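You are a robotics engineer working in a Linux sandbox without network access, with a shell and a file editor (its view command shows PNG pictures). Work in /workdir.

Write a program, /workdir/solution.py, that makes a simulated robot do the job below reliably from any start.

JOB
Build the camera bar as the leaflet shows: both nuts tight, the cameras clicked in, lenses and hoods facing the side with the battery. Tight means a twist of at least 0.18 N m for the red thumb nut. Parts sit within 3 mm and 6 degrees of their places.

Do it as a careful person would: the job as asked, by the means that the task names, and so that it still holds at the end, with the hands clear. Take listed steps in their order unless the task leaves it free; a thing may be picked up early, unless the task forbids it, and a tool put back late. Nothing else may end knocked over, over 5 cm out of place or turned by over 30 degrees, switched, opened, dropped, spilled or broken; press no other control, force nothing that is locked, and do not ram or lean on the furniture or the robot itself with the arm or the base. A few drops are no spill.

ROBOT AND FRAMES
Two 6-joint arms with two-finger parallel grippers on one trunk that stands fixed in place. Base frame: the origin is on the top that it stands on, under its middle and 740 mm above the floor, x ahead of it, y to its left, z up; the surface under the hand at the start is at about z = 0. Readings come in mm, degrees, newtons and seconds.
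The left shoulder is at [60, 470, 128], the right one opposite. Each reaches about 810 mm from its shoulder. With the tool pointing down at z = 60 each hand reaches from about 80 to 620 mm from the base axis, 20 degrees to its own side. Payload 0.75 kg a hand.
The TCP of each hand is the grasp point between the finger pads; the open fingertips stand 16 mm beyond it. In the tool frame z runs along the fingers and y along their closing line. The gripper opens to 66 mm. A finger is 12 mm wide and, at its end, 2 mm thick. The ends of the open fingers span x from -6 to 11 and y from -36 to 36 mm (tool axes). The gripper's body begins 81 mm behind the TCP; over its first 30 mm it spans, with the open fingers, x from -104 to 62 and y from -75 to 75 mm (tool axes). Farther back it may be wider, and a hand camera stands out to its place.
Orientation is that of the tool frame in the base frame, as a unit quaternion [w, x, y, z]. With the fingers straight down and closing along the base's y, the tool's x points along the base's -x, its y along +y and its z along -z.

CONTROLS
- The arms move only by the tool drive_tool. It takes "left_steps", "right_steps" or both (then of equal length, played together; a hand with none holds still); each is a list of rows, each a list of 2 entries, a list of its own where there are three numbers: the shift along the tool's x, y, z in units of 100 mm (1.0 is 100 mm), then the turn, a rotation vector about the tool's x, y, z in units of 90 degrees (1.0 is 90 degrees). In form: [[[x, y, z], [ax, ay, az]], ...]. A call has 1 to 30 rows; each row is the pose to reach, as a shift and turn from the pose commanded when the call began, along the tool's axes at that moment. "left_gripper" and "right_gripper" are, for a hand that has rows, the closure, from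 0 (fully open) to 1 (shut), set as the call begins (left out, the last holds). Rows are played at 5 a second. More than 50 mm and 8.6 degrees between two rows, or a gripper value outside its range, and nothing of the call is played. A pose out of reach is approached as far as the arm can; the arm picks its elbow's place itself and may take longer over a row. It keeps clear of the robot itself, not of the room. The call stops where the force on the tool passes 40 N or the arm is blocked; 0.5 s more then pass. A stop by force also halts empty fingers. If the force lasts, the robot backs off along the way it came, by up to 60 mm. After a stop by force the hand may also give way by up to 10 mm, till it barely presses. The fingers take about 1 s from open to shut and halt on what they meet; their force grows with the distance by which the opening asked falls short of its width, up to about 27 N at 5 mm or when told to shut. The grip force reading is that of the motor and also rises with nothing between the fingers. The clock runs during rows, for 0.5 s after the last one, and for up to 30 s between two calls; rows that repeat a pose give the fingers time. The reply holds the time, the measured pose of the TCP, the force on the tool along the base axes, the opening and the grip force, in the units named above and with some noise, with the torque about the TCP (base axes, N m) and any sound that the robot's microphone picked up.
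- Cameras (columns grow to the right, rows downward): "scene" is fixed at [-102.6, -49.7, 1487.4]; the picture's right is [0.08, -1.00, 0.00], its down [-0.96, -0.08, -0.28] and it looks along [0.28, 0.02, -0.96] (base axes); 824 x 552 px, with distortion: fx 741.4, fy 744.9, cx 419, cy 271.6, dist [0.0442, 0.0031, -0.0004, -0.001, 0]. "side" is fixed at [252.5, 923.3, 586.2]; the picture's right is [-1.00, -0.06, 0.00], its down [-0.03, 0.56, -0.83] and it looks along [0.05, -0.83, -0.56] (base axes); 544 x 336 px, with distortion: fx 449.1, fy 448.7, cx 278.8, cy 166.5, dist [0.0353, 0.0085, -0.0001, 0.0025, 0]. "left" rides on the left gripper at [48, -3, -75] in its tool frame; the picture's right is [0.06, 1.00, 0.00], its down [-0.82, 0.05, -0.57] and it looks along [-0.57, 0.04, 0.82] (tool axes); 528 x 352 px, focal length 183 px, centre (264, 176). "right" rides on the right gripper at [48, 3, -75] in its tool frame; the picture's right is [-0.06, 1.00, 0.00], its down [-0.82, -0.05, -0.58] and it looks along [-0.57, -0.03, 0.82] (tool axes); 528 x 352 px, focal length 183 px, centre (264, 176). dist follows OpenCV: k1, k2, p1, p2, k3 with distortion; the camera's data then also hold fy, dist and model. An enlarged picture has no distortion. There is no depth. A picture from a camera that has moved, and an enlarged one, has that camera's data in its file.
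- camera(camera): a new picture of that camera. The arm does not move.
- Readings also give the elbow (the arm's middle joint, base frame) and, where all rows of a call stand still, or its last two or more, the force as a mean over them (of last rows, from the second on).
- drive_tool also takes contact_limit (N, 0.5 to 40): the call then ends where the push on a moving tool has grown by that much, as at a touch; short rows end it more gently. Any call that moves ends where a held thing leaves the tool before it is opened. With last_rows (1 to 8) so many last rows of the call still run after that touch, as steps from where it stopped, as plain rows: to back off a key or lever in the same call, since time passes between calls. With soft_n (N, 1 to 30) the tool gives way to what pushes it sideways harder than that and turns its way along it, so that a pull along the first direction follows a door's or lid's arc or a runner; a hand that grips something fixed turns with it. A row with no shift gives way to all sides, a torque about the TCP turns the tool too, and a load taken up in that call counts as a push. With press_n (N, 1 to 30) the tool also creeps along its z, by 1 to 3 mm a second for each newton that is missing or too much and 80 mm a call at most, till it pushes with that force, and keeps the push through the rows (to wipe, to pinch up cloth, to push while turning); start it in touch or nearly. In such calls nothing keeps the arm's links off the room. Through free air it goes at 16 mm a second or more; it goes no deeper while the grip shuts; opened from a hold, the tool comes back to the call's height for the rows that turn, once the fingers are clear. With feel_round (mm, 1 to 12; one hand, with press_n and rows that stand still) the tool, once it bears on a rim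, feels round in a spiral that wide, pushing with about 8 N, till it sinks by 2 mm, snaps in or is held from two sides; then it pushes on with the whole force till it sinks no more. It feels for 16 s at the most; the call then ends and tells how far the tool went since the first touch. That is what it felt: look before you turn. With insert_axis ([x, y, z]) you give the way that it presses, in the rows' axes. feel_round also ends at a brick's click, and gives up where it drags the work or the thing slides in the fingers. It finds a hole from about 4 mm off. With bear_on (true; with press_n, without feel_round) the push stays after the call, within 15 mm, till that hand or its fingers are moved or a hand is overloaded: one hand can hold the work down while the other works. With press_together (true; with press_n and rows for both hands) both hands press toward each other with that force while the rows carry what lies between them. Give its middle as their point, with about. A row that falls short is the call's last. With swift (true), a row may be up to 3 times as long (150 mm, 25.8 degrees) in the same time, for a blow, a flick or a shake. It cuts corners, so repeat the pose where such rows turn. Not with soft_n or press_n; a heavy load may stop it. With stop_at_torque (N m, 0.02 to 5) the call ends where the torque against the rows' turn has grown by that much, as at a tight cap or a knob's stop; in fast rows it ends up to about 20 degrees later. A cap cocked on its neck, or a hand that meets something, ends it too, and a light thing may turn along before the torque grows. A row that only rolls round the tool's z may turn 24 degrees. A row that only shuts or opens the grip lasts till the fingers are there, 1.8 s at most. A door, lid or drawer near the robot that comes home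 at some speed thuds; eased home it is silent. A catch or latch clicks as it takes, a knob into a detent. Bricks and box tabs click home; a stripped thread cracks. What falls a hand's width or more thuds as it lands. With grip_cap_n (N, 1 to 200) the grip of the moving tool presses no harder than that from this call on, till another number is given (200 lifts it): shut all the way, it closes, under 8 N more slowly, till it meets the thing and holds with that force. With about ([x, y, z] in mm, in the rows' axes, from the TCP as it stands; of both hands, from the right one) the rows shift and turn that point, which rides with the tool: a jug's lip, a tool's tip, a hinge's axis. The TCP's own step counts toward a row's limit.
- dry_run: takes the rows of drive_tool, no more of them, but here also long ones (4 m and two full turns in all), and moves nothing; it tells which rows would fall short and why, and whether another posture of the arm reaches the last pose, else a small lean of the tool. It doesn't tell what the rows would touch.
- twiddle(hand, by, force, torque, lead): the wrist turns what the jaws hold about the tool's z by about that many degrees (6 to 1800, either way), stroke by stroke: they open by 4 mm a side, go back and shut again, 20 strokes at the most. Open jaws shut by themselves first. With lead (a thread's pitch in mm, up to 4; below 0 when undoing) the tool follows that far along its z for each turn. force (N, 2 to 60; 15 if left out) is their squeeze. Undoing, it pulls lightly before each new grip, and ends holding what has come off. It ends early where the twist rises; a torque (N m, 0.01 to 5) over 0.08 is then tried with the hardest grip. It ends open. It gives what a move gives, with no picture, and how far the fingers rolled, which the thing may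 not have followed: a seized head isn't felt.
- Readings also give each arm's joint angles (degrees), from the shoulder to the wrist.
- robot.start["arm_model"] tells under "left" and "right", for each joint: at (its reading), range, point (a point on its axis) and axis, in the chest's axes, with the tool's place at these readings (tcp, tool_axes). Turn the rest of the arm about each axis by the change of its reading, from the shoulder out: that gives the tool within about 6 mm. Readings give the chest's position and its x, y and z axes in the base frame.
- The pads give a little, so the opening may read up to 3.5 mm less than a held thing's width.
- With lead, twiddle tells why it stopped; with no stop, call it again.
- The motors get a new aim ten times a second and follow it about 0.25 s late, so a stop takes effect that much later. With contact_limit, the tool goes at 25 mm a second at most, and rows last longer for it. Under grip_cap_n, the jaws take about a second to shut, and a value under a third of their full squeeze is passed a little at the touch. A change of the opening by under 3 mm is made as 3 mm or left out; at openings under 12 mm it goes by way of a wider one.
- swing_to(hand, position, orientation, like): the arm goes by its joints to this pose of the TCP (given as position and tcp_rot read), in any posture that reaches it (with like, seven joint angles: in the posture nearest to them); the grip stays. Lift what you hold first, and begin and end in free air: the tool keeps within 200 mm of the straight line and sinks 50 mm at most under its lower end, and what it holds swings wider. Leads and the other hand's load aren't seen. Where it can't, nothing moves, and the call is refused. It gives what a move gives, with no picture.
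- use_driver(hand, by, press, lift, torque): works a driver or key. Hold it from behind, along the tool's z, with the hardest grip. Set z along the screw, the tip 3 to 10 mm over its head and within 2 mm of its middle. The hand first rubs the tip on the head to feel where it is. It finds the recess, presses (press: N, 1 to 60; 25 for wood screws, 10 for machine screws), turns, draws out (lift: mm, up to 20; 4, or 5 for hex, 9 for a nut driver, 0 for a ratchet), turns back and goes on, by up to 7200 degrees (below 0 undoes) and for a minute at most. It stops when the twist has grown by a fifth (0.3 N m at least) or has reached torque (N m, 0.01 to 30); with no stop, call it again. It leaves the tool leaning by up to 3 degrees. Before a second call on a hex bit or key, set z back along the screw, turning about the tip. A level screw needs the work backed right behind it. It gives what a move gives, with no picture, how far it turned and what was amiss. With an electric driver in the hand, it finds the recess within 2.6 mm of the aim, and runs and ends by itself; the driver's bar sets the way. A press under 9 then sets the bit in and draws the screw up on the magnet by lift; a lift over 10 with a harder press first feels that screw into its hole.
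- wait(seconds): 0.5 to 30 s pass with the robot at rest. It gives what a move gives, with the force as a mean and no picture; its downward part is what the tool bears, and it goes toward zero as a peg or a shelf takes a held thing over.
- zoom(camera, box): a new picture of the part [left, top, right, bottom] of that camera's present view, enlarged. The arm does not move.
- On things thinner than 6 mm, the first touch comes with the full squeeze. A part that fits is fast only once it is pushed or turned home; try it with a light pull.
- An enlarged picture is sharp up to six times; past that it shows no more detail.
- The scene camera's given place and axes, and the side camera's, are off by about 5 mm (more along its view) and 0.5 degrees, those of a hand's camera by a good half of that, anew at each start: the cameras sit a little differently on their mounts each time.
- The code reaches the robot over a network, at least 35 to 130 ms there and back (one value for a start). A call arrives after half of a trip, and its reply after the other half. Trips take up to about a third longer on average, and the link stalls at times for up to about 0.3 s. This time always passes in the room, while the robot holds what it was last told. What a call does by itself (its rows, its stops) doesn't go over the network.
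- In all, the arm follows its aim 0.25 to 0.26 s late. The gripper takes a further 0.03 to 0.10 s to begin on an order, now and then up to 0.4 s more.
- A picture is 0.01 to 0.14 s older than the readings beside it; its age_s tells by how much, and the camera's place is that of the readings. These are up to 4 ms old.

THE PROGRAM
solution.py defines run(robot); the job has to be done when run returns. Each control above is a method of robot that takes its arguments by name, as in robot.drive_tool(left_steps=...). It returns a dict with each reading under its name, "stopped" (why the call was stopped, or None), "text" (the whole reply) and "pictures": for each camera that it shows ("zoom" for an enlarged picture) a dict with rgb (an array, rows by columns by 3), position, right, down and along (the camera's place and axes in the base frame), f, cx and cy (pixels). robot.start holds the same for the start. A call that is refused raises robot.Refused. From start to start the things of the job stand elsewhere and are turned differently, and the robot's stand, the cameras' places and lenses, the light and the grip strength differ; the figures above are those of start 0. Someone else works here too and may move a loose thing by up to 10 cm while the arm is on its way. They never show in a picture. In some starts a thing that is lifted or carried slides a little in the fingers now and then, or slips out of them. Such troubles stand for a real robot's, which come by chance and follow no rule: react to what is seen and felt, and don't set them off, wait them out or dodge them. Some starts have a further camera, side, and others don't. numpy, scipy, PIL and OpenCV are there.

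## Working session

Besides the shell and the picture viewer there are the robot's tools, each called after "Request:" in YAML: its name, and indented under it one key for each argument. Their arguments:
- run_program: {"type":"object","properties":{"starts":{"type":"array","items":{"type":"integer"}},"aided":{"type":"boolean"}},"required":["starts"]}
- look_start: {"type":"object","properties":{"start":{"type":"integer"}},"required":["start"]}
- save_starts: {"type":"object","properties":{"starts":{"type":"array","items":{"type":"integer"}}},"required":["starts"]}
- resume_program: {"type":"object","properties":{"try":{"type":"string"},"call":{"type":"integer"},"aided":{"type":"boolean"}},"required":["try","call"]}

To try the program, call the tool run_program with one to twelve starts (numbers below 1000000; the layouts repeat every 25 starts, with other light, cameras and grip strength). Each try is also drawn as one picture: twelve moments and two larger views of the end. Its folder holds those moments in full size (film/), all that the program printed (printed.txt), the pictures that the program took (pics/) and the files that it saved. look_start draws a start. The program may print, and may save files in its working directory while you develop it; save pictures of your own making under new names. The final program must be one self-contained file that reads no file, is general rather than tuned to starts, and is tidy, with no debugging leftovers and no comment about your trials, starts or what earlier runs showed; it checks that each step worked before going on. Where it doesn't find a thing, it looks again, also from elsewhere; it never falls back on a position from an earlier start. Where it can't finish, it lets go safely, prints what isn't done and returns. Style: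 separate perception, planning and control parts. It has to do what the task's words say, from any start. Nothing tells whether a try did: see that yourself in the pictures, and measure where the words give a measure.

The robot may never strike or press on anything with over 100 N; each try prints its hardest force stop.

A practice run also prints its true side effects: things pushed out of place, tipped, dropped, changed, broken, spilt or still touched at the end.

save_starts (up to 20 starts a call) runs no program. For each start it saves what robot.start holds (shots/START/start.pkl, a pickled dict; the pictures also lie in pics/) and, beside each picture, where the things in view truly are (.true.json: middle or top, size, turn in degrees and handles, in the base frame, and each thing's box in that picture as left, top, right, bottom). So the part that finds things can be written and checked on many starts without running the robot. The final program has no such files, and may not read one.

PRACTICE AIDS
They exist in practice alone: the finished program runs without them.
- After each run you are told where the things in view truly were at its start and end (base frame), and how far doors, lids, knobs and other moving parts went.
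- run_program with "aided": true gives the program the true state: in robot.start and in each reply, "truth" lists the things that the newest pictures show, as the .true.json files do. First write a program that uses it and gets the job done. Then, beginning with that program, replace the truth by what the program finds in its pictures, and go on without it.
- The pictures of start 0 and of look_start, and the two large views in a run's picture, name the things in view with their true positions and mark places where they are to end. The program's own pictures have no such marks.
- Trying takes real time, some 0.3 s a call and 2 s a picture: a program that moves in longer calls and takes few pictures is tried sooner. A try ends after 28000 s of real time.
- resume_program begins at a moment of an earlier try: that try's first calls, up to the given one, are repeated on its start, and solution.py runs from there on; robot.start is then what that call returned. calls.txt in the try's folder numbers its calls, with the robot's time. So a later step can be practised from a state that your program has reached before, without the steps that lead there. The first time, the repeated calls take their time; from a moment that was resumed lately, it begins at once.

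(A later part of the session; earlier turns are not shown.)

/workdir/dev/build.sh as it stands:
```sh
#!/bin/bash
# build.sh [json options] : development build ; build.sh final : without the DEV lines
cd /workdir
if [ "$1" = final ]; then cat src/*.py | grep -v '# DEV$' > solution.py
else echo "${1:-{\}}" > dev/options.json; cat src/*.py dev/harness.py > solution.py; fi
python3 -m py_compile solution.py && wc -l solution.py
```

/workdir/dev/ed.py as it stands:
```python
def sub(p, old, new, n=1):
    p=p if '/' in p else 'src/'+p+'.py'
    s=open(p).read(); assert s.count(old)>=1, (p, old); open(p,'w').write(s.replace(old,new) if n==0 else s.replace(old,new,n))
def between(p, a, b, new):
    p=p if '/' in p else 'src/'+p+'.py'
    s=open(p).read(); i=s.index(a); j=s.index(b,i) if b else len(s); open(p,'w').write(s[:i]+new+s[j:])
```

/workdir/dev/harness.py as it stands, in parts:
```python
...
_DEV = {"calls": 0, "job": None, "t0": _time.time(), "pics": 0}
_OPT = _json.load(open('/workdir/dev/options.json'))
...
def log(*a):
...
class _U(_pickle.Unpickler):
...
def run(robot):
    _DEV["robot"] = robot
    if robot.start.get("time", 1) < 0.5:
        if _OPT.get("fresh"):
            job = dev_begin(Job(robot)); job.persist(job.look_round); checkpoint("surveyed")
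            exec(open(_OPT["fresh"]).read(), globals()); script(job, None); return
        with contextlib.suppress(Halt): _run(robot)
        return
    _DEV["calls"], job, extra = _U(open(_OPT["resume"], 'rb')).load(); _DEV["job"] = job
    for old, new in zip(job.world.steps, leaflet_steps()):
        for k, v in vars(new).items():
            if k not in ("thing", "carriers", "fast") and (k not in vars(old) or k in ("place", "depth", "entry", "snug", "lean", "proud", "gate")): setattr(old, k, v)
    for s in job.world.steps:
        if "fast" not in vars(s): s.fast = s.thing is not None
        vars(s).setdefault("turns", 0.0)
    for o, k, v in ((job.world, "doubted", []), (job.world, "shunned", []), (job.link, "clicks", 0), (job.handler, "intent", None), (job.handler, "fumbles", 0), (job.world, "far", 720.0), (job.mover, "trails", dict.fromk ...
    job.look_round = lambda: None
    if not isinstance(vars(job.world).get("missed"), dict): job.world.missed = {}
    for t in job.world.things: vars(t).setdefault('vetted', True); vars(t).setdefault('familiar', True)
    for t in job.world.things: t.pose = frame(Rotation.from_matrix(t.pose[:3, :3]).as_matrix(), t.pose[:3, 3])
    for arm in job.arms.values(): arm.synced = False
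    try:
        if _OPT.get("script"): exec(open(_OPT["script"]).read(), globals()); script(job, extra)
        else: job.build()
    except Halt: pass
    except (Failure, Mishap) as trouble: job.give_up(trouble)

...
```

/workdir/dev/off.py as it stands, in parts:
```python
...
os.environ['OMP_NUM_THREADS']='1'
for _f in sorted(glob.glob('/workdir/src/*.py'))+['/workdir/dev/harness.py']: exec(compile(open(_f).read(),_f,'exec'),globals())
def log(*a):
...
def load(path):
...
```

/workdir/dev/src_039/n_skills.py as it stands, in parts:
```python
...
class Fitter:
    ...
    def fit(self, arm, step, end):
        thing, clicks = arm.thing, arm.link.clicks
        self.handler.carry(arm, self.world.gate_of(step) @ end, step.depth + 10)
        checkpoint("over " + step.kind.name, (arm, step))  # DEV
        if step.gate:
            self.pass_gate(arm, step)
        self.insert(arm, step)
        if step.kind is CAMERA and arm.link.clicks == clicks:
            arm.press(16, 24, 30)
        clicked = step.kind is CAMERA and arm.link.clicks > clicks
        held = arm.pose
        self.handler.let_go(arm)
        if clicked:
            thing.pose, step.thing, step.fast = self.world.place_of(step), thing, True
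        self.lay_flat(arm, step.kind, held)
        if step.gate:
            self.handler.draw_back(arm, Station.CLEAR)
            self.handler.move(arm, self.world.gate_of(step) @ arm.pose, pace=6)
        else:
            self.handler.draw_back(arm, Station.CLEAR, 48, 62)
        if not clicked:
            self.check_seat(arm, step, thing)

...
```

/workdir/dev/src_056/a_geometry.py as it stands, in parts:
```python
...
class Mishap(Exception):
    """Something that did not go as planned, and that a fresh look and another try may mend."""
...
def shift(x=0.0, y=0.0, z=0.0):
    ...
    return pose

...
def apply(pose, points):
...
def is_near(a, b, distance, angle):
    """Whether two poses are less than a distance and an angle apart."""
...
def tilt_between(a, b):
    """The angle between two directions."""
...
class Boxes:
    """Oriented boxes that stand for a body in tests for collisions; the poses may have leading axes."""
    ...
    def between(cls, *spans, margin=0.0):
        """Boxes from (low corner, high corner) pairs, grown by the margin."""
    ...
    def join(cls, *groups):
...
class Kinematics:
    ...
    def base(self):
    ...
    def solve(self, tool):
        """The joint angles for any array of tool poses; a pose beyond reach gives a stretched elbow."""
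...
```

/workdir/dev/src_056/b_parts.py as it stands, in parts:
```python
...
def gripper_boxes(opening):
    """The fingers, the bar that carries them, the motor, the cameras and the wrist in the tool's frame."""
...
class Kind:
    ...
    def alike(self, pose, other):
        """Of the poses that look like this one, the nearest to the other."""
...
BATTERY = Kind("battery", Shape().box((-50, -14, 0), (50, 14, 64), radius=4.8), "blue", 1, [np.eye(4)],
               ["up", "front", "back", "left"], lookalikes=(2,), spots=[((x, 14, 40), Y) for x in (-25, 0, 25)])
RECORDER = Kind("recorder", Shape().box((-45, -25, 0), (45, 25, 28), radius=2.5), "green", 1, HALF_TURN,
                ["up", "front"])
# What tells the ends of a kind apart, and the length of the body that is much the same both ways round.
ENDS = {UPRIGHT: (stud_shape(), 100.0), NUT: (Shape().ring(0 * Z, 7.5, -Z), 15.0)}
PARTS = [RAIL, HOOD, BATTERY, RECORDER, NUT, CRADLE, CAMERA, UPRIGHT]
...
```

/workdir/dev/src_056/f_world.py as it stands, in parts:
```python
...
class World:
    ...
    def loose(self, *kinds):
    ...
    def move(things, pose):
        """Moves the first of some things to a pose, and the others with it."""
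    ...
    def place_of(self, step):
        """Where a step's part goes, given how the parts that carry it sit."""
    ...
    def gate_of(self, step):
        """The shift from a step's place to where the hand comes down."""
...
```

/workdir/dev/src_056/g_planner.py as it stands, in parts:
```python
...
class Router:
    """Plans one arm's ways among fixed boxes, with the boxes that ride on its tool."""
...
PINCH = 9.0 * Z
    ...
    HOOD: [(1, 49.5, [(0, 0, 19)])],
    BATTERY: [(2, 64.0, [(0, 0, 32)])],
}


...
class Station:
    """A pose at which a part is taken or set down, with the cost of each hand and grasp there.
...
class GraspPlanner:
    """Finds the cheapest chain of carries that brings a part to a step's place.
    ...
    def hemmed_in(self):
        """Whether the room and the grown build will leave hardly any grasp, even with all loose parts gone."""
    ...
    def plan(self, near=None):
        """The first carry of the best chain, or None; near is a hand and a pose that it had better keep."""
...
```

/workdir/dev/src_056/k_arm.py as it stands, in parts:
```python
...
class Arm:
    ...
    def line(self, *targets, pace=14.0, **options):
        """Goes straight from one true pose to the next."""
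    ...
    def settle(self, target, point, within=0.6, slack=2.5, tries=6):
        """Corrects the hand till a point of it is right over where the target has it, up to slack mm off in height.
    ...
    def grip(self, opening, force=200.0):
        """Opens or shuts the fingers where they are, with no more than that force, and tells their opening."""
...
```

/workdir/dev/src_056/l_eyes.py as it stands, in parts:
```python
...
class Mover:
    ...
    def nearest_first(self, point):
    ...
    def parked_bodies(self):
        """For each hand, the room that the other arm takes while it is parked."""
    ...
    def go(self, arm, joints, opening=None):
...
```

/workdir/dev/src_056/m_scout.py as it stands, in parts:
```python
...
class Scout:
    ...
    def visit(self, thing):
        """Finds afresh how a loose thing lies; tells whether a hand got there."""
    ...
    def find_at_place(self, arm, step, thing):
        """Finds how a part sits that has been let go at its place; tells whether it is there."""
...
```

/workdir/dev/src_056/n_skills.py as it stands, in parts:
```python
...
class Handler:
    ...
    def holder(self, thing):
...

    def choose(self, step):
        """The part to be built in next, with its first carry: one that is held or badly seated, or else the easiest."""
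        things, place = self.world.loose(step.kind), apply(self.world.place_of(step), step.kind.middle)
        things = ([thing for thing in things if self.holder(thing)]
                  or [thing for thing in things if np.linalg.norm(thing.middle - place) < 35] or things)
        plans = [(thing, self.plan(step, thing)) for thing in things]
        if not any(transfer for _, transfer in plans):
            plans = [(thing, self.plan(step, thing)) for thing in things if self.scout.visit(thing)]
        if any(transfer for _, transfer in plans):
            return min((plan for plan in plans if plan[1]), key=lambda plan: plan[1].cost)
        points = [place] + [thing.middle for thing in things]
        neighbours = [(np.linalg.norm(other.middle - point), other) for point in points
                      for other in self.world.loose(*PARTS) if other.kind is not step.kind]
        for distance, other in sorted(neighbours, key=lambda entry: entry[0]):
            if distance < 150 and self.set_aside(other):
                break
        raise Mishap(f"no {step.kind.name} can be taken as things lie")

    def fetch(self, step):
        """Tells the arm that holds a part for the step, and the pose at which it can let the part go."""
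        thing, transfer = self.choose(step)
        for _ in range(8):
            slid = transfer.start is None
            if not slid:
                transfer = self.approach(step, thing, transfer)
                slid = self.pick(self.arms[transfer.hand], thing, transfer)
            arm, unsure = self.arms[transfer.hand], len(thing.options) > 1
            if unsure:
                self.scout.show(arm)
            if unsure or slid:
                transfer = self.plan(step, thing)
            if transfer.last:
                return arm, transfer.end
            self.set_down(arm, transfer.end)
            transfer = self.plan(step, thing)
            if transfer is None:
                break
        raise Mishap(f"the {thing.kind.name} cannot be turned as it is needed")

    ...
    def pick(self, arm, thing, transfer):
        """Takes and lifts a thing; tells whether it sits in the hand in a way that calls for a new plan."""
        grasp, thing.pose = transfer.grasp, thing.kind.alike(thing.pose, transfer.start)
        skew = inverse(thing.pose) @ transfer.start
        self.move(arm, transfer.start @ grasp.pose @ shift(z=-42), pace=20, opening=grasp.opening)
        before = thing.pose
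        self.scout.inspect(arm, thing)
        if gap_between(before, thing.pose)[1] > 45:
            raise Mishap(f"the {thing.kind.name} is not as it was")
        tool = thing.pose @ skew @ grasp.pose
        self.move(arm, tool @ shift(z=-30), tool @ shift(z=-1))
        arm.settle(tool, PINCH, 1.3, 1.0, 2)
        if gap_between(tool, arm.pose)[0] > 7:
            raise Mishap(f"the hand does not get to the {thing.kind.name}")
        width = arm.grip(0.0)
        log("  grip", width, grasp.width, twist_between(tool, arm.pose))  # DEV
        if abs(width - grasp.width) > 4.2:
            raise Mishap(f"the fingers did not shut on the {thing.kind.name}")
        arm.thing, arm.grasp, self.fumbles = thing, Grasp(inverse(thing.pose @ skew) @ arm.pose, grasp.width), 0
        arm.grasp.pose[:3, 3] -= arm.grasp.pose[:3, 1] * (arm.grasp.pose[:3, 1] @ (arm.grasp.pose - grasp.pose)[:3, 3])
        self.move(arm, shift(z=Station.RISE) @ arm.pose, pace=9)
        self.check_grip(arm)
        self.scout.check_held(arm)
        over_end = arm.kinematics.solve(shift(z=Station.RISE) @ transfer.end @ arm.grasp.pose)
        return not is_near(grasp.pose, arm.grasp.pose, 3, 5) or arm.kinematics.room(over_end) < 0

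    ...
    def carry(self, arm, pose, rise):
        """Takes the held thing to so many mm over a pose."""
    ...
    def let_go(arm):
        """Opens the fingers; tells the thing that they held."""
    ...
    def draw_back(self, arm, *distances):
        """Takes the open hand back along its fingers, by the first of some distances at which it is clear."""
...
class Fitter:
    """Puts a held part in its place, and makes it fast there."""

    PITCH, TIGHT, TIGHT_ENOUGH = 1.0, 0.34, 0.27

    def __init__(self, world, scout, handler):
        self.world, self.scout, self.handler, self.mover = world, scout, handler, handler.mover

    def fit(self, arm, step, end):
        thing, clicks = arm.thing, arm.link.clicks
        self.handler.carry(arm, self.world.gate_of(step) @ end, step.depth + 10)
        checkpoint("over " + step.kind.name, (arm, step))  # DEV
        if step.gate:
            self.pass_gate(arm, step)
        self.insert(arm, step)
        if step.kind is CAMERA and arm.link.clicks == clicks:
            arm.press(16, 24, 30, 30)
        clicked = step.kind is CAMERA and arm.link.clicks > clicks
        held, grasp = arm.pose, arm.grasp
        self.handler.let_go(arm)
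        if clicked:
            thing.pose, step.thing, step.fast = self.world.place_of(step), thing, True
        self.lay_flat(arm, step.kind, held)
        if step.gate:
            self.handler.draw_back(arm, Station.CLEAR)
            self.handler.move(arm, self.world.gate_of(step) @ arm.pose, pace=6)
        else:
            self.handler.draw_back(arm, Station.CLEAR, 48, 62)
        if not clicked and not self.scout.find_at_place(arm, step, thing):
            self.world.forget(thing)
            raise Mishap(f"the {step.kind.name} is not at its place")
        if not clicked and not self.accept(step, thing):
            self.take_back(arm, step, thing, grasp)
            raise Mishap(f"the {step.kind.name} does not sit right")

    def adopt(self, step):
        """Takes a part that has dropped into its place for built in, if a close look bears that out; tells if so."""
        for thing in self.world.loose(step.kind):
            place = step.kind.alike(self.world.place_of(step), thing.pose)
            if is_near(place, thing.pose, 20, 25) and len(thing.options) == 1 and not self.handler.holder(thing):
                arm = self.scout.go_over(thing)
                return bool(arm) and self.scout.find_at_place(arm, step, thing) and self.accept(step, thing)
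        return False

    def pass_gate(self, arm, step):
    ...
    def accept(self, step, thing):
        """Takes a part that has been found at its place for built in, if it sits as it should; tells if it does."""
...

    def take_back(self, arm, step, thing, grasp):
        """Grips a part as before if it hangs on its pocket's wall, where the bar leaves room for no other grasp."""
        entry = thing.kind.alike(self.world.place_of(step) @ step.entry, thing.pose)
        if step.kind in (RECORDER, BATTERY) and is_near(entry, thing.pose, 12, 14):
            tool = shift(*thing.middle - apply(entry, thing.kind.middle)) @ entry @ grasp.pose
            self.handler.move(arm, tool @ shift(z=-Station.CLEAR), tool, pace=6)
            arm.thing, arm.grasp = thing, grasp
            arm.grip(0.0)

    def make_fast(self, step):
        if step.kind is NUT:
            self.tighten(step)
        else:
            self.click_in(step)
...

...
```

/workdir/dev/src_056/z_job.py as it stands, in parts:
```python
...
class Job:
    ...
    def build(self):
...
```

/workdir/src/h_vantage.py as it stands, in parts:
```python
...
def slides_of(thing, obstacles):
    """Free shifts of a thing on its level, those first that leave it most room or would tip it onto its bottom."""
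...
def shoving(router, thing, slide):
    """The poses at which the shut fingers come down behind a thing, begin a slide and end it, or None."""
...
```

```bash
cd /workdir && cat > /tmp/e1.py <<'EOF'
exec(open('dev/ed.py').read())
between('n_skills', '    def choose(self, step):', '    def fetch(self, step):', '''    def shove(self, thing):
        """Slides a thing that no hand can take to where there is more room, if that can be done; tells if it has."""
        parked, obstacles = self.mover.parked_bodies(), self.world.obstacles(thing)
        slides = slides_of(thing, Boxes.join(obstacles, *(arm.kinematics.base() for arm in self.arms.values())))
        for slide, arm in itertools.product(slides, self.mover.nearest_first(thing.middle)):
            router = Router(arm.kinematics, gripper_boxes(0.0), Boxes.join(obstacles, parked[arm.hand]))
            tools = None if arm.thing else shoving(router, thing, slide)
            if tools is not None and self.mover.go(arm, arm.kinematics.solve(tools[0]), 0.0):
                log("  shove", arm.hand, slide, tilt_between(tools[1, :3, 2], -Z))  # DEV
                self.move(arm, tools[1], pace=6)
                arm.line(tools[2], pace=6, free=False, contact_limit=15)
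                thing.pose, thing.familiar = shift(*(arm.pose - tools[2])[:2, 3] + slide[:2]) @ thing.pose, False
                self.draw_back(arm, 45)
                return True
        return False

    def make_room(self, step, things):
        """Moves one thing so that one of these parts may be taken: a neighbour if that can help, or else the part."""
        points = [self.world.place_of(step)[:3, 3]] + [thing.middle for thing in things]
        distances = {other: np.linalg.norm(other.middle - points, axis=1).min()
                     for other in self.world.loose(*PARTS) if other.kind is not step.kind}
        neighbours = [other for other in sorted(distances, key=distances.get) if distances[other] < 150]
        parked = self.mover.parked_bodies()
        stuck = [thing for thing in things if GraspPlanner(self.world, thing, step, parked).hemmed_in()]
        return any(map(self.shove, stuck)) or any(map(self.set_aside, neighbours)) or any(map(self.shove, things))

    def choose(self, step):
        """The part to be built in next, with its first carry: one that is held or has strayed, or else the easiest."""
        things, place = self.world.loose(step.kind), apply(self.world.place_of(step), step.kind.middle)
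        things = ([thing for thing in things if self.holder(thing)]
                  or [thing for thing in things if np.linalg.norm(thing.middle - place) < 35] or things)
        plans = [(thing, self.plan(step, thing)) for thing in things]
        if not any(transfer for _, transfer in plans):
            plans = [(thing, self.plan(step, thing)) for thing in things if self.scout.visit(thing)]
        if not any(transfer for _, transfer in plans):
            self.make_room(step, things)
            raise Mishap(f"no {step.kind.name} can be taken as things lie")
        return min((plan for plan in plans if plan[1]), key=lambda plan: (plan[0].vetted, plan[1].cost))

''')
sub('n_skills', '''        tool = thing.pose @ skew @ grasp.pose
        self.move(arm, tool @ shift(z=-30), tool @ shift(z=-1))
''', '''        tool, tight = thing.pose @ skew @ grasp.pose, grasp.opening - grasp.width < 6
        if tight:
            arm.settle(tool @ shift(z=-30), PINCH + 30 * Z)
        self.move(arm, tool @ shift(z=-30), tool @ shift(z=-1), pace=5 if tight else 14)
''')
sub('n_skills', '''        thing, clicks = arm.thing, arm.link.clicks
        self.handler.carry(arm, self.world.gate_of''', '''        thing, clicks, self.hold = arm.thing, arm.link.clicks, (step, arm, arm.grasp)
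        self.handler.carry(arm, self.world.gate_of''')
sub('n_skills', '''        held, grasp = arm.pose, arm.grasp
        self.handler.let_go(arm)
        if clicked:''', '''        held, self.hold = arm.pose, (step, arm, arm.grasp)
        self.handler.let_go(arm)
        if clicked:''')
sub('n_skills', '''            self.take_back(arm, step, thing, grasp)
''', '''            self.take_back(step, thing)
''')
sub('n_skills', '''                return bool(arm) and self.scout.find_at_place(arm, step, thing) and self.accept(step, thing)
        return False
''', '''                found = bool(arm) and self.scout.find_at_place(arm, step, thing)
                if found and not self.accept(step, thing) and self.take_back(step, thing):
                    raise Mishap(f"the {step.kind.name} had dropped askew")
                break
        return step.thing is not None
''')
between('n_skills', '    def take_back(self', '    def make_fast(self', '''    def take_back(self, step, thing):
        """Grips a part as before if it hangs on its pocket's wall, where there is no other grasp; tells if it has."""
        (last, arm, grasp), self.hold = self.hold, (None, None, None)
        entry = thing.kind.alike(self.world.place_of(step) @ step.entry, thing.pose)
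        if last is not step or step.kind not in (RECORDER, BATTERY) or not is_near(entry, thing.pose, 14, 22):
            return False
        tool = shift(*thing.middle - apply(entry, thing.kind.middle)) @ entry @ grasp.pose
        outside = tool @ shift(z=-Station.CLEAR)
        if not self.mover.go(arm, arm.kinematics.solve(self.world.gate_of(step) @ outside), max(grasp.opening, 58.0)):
            return False
        self.handler.move(arm, outside, tool, pace=6)
        arm.thing, arm.grasp = thing, grasp
        arm.grip(0.0)
        return True

''')
sub('n_skills', '''    """Puts a held part in its place, and makes it fast there."""
''', '''    """Puts a held part in its place, and makes it fast there; hold is the step, arm and grasp of the last part."""
''')
sub('n_skills', '''handler, handler.mover

''', '''handler, handler.mover
        self.hold = None, None, None

''')
sub('g_planner', '''    BATTERY: [(2, 64.0, [(0, 0, 32)])],
''', '''    BATTERY: [(2, 64.0, [(0, 0, 32)])],
    RECORDER: [(2, 28.0, [(0, y, 14) for y in (0, -12, 12)])],
''')
sub('b_parts', '''                ["up", "front"])
# What tells''', '''                ["up", "front", "left"])
# What tells''')
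sub('dev/harness.py', '(job.handler, "fumbles", 0),', '(job.handler, "fumbles", 0), (job.fitter, "hold", (None, None, None)),')
EOF
python3 /tmp/e1.py && grep -n "def shift" -A8 src/a_geometry.py; grep -n "rests" src/*.py | head -20; grep -n "checkpoint\|MISHAP" runs/056_start309/log.txt | tail -30; grep -n "checkpoint\|MISHAP" runs/056_start300/log.txt | tail -24
```

```text
37:def shift(x=0.0, y=0.0, z=0.0):
38-    pose = np.eye(4)
39-    pose[:3, 3] = x, y, z
40-    return pose
41-
42-
43-def turn(axis, degrees):
44-    """A turn about the x (0), y (1) or z (2) axis."""
45-    c, s = np.cos(np.radians(degrees)), np.sin(np.radians(degrees))
src/b_parts.py:130:    rests names the ways to lie, so many usual ones first; spans are its boxes' corners, if one box is too coarse.
src/b_parts.py:134:    def __init__(self, name, shape, colour, count, symmetries, rests=("up",), spans=None, lookalikes=(), spots=(),
src/b_parts.py:144:        self.rests = {way: shift(z=self.height(LYING[way]) / 2) @ LYING[way] @ shift(*-self.middle) for way in rests}
src/b_parts.py:155:        return shift(x, y, z) @ turn(2, yaw) @ self.rests[rest]
src/c_vision.py:323:        for rest, lean, yaws in itertools.product(kind.rests, leans, np.arange(0, 360, 10).reshape(2, -1)):
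src/e_survey.py:82:        lying = kind.rests[rest]
src/e_survey.py:140:    def marked(self, kind, count, rests):
src/e_survey.py:143:        for rest in rests:
src/e_survey.py:164:                self.marks[kind] = self.marked(kind, missing, list(kind.rests)[:None if self.effort else kind.usual])
src/g_planner.py:310:        for rest, overturn in itertools.product(kind.rests.values(), [np.eye(4)] + overturns):
src/k_arm.py:188:        """Gives the arm an aim that is exactly known, at which it rests where it is."""
664: 729 == checkpoint camera sim 1294 s, real 1583 s, cpu 176 s
676: 737 MISHAP the camera is not where it was 
690: 753 == checkpoint camera sim 1321 s, real 1624 s, cpu 187 s
715: 771 == checkpoint over camera sim 1383 s, real 1709 s, cpu 216 s
742: 787 == checkpoint camera sim 1404 s, real 1751 s, cpu 218 s
787: 832 == checkpoint over camera sim 1504 s, real 1869 s, cpu 244 s
810: 847 == checkpoint camera sim 1525 s, real 1911 s, cpu 246 s
821: 851 MISHAP the camera cannot be taken as it lies 
835: 867 == checkpoint camera sim 1556 s, real 1958 s, cpu 264 s
846: 871 MISHAP no camera can be taken as things lie 
860: 887 == checkpoint camera sim 1580 s, real 1989 s, cpu 271 s
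871: 891 MISHAP no camera can be taken as things lie 
885: 907 == checkpoint camera sim 1604 s, real 2020 s, cpu 279 s
896: 911 MISHAP no camera can be taken as things lie 
910: 927 == checkpoint camera sim 1628 s, real 2051 s, cpu 286 s
921: 931 MISHAP no camera can be taken as things lie 
935: 947 == checkpoint camera sim 1653 s, real 2084 s, cpu 294 s
946: 951 MISHAP no camera can be taken as things lie 
960: 967 == checkpoint camera sim 1677 s, real 2116 s, cpu 302 s
971: 971 MISHAP no camera can be taken as things lie 
985: 987 == checkpoint camera sim 1702 s, real 2147 s, cpu 310 s
996: 991 MISHAP no camera can be taken as things lie 
1010:1007 == checkpoint camera sim 1727 s, real 2179 s, cpu 319 s
1021:1011 MISHAP no camera can be taken as things lie 
1035:1027 == checkpoint camera sim 1752 s, real 2210 s, cpu 327 s
1046:1031 MISHAP no camera can be taken as things lie 
1060:1047 == checkpoint camera sim 1776 s, real 2241 s, cpu 335 s
1071:1051 MISHAP no camera can be taken as things lie 
1085:1067 == checkpoint camera sim 1801 s, real 2272 s, cpu 344 s
1096:1071 MISHAP no camera can be taken as things lie 
1102:1264 == checkpoint over battery sim 2186 s, real 2543 s, cpu 202 s
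1133:1284 MISHAP sabotage 
1140:1302 == checkpoint battery sim 2223 s, real 2596 s, cpu 206 s
1156:1310 MISHAP no battery can be taken as things lie 
1163:1326 == checkpoint battery sim 2260 s, real 2643 s, cpu 226 s
1179:1334 MISHAP no battery can be taken as things lie 
1186:1350 == checkpoint battery sim 2298 s, real 2691 s, cpu 245 s
1202:1358 MISHAP no battery can be taken as things lie 
1209:1374 == checkpoint battery sim 2336 s, real 2742 s, cpu 266 s
1225:1382 MISHAP no battery can be taken as things lie 
1232:1398 == checkpoint battery sim 2374 s, real 2792 s, cpu 286 s
1248:1406 MISHAP no battery can be taken as things lie 
1255:1422 == checkpoint battery sim 2413 s, real 2842 s, cpu 306 s
1271:1430 MISHAP no battery can be taken as things lie 
1278:1446 == checkpoint battery sim 2450 s, real 2890 s, cpu 326 s
1294:1454 MISHAP no battery can be taken as things lie 
1301:1470 == checkpoint battery sim 2488 s, real 2938 s, cpu 346 s
1317:1478 MISHAP no battery can be taken as things lie 
1324:1494 == checkpoint battery sim 2526 s, real 2987 s, cpu 366 s
1340:1502 MISHAP no battery can be taken as things lie 
1347:1518 == checkpoint battery sim 2564 s, real 3035 s, cpu 385 s
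1363:1526 MISHAP no battery can be taken as things lie 
1370:1542 == checkpoint battery sim 2600 s, real 3081 s, cpu 404 s
1386:1550 MISHAP no battery can be taken as things lie 
```

```bash
cd /workdir && cat > /tmp/e2.py <<'EOF'
exec(open('dev/ed.py').read())
sub('n_skills', '''        held, self.hold = arm.pose, (step, arm, arm.grasp)
''', '''        held = arm.pose
''')
sub('dev/harness.py', '''    _DEV["calls"], job, extra = _U(open(_OPT["resume"], 'rb')).load(); _DEV["job"] = job
''', '''    paths = _OPT["resume"] if isinstance(_OPT["resume"], list) else [_OPT["resume"]]
    _DEV["path"] = min(paths, key=lambda p: np.abs(np.subtract(_U(open(p, 'rb')).load()[1].link.reading["left_joint angles"], robot.start["left_joint angles"])).sum() + abs(_U(open(p, 'rb')).load()[1].link.reading["time"] - robot.start["time"]))
    _DEV["calls"], job, extra = _U(open(_DEV["path"], 'rb')).load(); _DEV["job"] = job
''')
EOF
python3 /tmp/e2.py; cat > dev/s60.py <<'EOF'
def script(job, extra):
    if '300' in _DEV["path"]:
        _, old, (arm, step) = _U(open('/workdir/runs/056_start300/state/1264.pkl', 'rb')).load()
        job.fitter.hold = job.world.next_step, job.arms[arm.hand], arm.grasp
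    job.build()
EOF
dev/build.sh '{"resume":["/workdir/runs/056_start309/state/867.pkl","/workdir/runs/056_start300/state/1302.pkl"],"script":"/workdir/dev/s60.py"}'; awk 'length>120 && !/# DEV$/' src/*.py; sed -n 1133,1156p runs/056_start300/log.txt
```

```text
3356 solution.py
1284 MISHAP sabotage 
1288   travel right [8 -5 35 0 30 0] 3
1302   review build 0.75 [1.42 2.58 -1.3 0.27 -0.25 1.43]
1302   review built hood 1.04 0.82
1302   review built hood 1.06 0.81
1302   review built hood 1.06 0.84
1302   review battery None
1302 == checkpoint battery sim 2223 s, real 2596 s, cpu 206 s
1302   travel right [36 15 83 32 88 18] 2
1306   build 0.67 322.27 [0.48 -0.46 2.47 -0.17 0.25 0.9]
1306   refine rail 12 0.68 98.32 [-0.91 -0.29 -0.06 -0.02 -0.02 -0.66]
1306   refine foot 2 0.74 206.31 [0.07 0.22 -0.2 0.24 -0.22 -0.08]
1306   seat 0.83 61.22 [-4.73 0.22 5.49 -0.44 8.24 -0.39]
1306   plan battery [306.04 -73.21 53.21] None
1306   travel right [36 16 81 32 89 19] 2
1310   inspect battery 0.83 52.57 [0.22 -0.37 0.1 -0.22 -0.03 -0]
1310   reconsidered True 0.83 19.77 0.59 8.11 [-0 -0 1]
1310   reconsidered False 0.83 19.77 0.83 19.94 [-0.13 -0.05 0.99]
1310    colour [-0.49 0.58 0.63]
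1310    own edges 0.79 16.19
1310    label [0.56 0.55 0.55] [0 0.03 0.03]
1310    neighbour tray 0.76 37.48 [-2.73 2.04 0.45 0.15 0.18 0.27]
1310   plan battery [306.25 -73.46 53.32] None
1310 MISHAP no battery can be taken as things lie 
```

Request:
resume_program:
  try: "056_start309"
  call: 867

```text
start 309: the program ran to its end; ended at 2104 s after 316 calls; force stops 0; side effects: none; picture: runs/057_start309/film.png
truly, at the start (base frame, mm): camera bar foot middle [243.0, 49.0, 20.0], turned -173.0 degrees; upright middle [340.0, 415.0, 67.0], turned -90.0 degrees; upright middle [340.0, 350.0, 67.0], turned -90.0 degrees; camera rail middle [412.0, 315.0, 15.0], turned -90.0 degrees; camera cradle middle [291.0, -214.0, 14.0], turned 92.0 degrees; sun hood middle [220.0, -524.0, 14.0], turned 99.0 degrees; camera cradle middle [398.0, -236.0, 14.0], turned -115.0 degrees; sun hood middle [348.0, -355.0, 18.0], turned 59.0 degrees; camera cradle middle [281.0, -380.0, 14.0], turned 89.0 degrees; sun hood middle [111.0, -291.0, 14.0], turned 24.0 degrees; bar battery middle [264.0, 377.0, 36.0], turned -111.0 degrees; green recorder middle [203.0, 250.0, 18.0], turned -92.0 degrees; red thumb nut middle [280.0, 270.0, 12.0], turned 17.0 degrees; red thumb nut middle [326.0, 519.0, 8.0], turned -85.0 degrees; bar camera middle [537.0, -347.0, 14.0], turned 118.0 degrees; bar camera middle [516.0, -257.0, 14.0], turned 60.0 degrees
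truly, at the end (base frame, mm): camera bar foot middle [243.0, 49.0, 20.0], turned -173.0 degrees; upright middle [303.0, 21.0, 77.0], turned 95.0 degrees; upright middle [192.0, 6.0, 77.0], turned -175.0 degrees; camera rail middle [248.0, 13.0, 124.0], turned -172.0 degrees; camera cradle middle [357.0, 28.0, 136.0], turned 8.0 degrees; sun hood middle [247.0, 21.0, 189.0], turned -173.0 degrees; camera cradle middle [139.0, -1.0, 136.0], turned -173.0 degrees; sun hood middle [356.0, 35.0, 189.0], turned -173.0 degrees; camera cradle middle [248.0, 13.0, 136.0], turned -172.0 degrees; sun hood middle [138.0, 6.0, 189.0], turned -172.0 degrees; bar battery middle [299.0, 88.0, 46.0], turned -83.0 degrees; green recorder middle [179.0, 70.0, 28.0], turned 7.0 degrees; red thumb nut middle [303.0, 21.0, 133.0], turned -49.0 degrees; red thumb nut middle [192.0, 6.0, 133.0], turned 172.0 degrees; bar camera middle [248.0, 13.0, 168.0], turned -173.0 degrees; bar camera middle [357.0, 28.0, 168.0], turned -172.0 degrees
Trying again: no camera can be taken as things lie.
Trying again: the recorder is not where it was.
```

Request:
resume_program:
  try: "056_start300"
  call: 1302

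```text
start 300: the program ran to its end; ended at 2355 s after 87 calls; force stops 0; side effects: none; picture: runs/058_start300/film.png
truly, at the start (base frame, mm): camera bar foot middle [366.0, -39.0, 20.0], turned 3.0 degrees; upright middle [390.0, 415.0, 67.0], turned -90.0 degrees; upright middle [390.0, 350.0, 67.0], turned -90.0 degrees; camera rail middle [462.0, 315.0, 15.0], turned -90.0 degrees; camera cradle middle [155.0, -170.0, 10.0], turned -108.0 degrees; sun hood middle [443.0, -368.0, 18.0], turned 163.0 degrees; camera cradle middle [178.0, 39.0, 10.0], turned 30.0 degrees; sun hood middle [365.0, -295.0, 18.0], turned -90.0 degrees; camera cradle middle [261.0, -346.0, 14.0], turned -54.0 degrees; sun hood middle [397.0, -213.0, 18.0], turned 68.0 degrees; bar battery middle [294.0, 369.0, 36.0], turned -87.0 degrees; green recorder middle [54.0, 295.0, 14.0], turned -101.0 degrees; red thumb nut middle [352.0, 271.0, 12.0], turned 79.0 degrees; red thumb nut middle [240.0, 237.0, 12.0], turned -105.0 degrees; bar camera middle [580.0, -296.0, 14.0], turned -4.0 degrees; bar camera middle [187.0, -322.0, 14.0], turned 164.0 degrees
truly, at the end (base frame, mm): camera bar foot middle [366.0, -39.0, 20.0], turned 3.0 degrees; upright middle [309.0, -6.0, 77.0], turned 2.0 degrees; upright middle [420.0, -1.0, 77.0], turned -89.0 degrees; camera rail middle [364.0, -3.0, 124.0], turned -177.0 degrees; camera cradle middle [254.0, -8.0, 136.0], turned 1.0 degrees; sun hood middle [253.0, -15.0, 189.0], turned 1.0 degrees; camera cradle middle [364.0, -3.0, 136.0], turned 3.0 degrees; sun hood middle [364.0, -9.0, 189.0], turned 3.0 degrees; camera cradle middle [473.0, 2.0, 136.0], turned -178.0 degrees; sun hood middle [473.0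, -5.0, 189.0], turned 2.0 degrees; bar battery middle [308.0, -73.0, 46.0], turned 93.0 degrees; green recorder middle [427.0, -65.0, 28.0], turned 3.0 degrees; red thumb nut middle [309.0, -6.0, 133.0], turned 171.0 degrees; red thumb nut middle [420.0, -1.0, 133.0], turned -3.0 degrees; bar camera middle [473.0, 2.0, 168.0], turned 3.0 degrees; bar camera middle [254.0, -8.0, 168.0], turned 1.0 degrees
Trying again: the battery had dropped askew.
```

```bash
cd /workdir && rm -rf dev/src_058 && cp -r src dev/src_058 && dev/build.sh '{}'
```

```text
3356 solution.py
```

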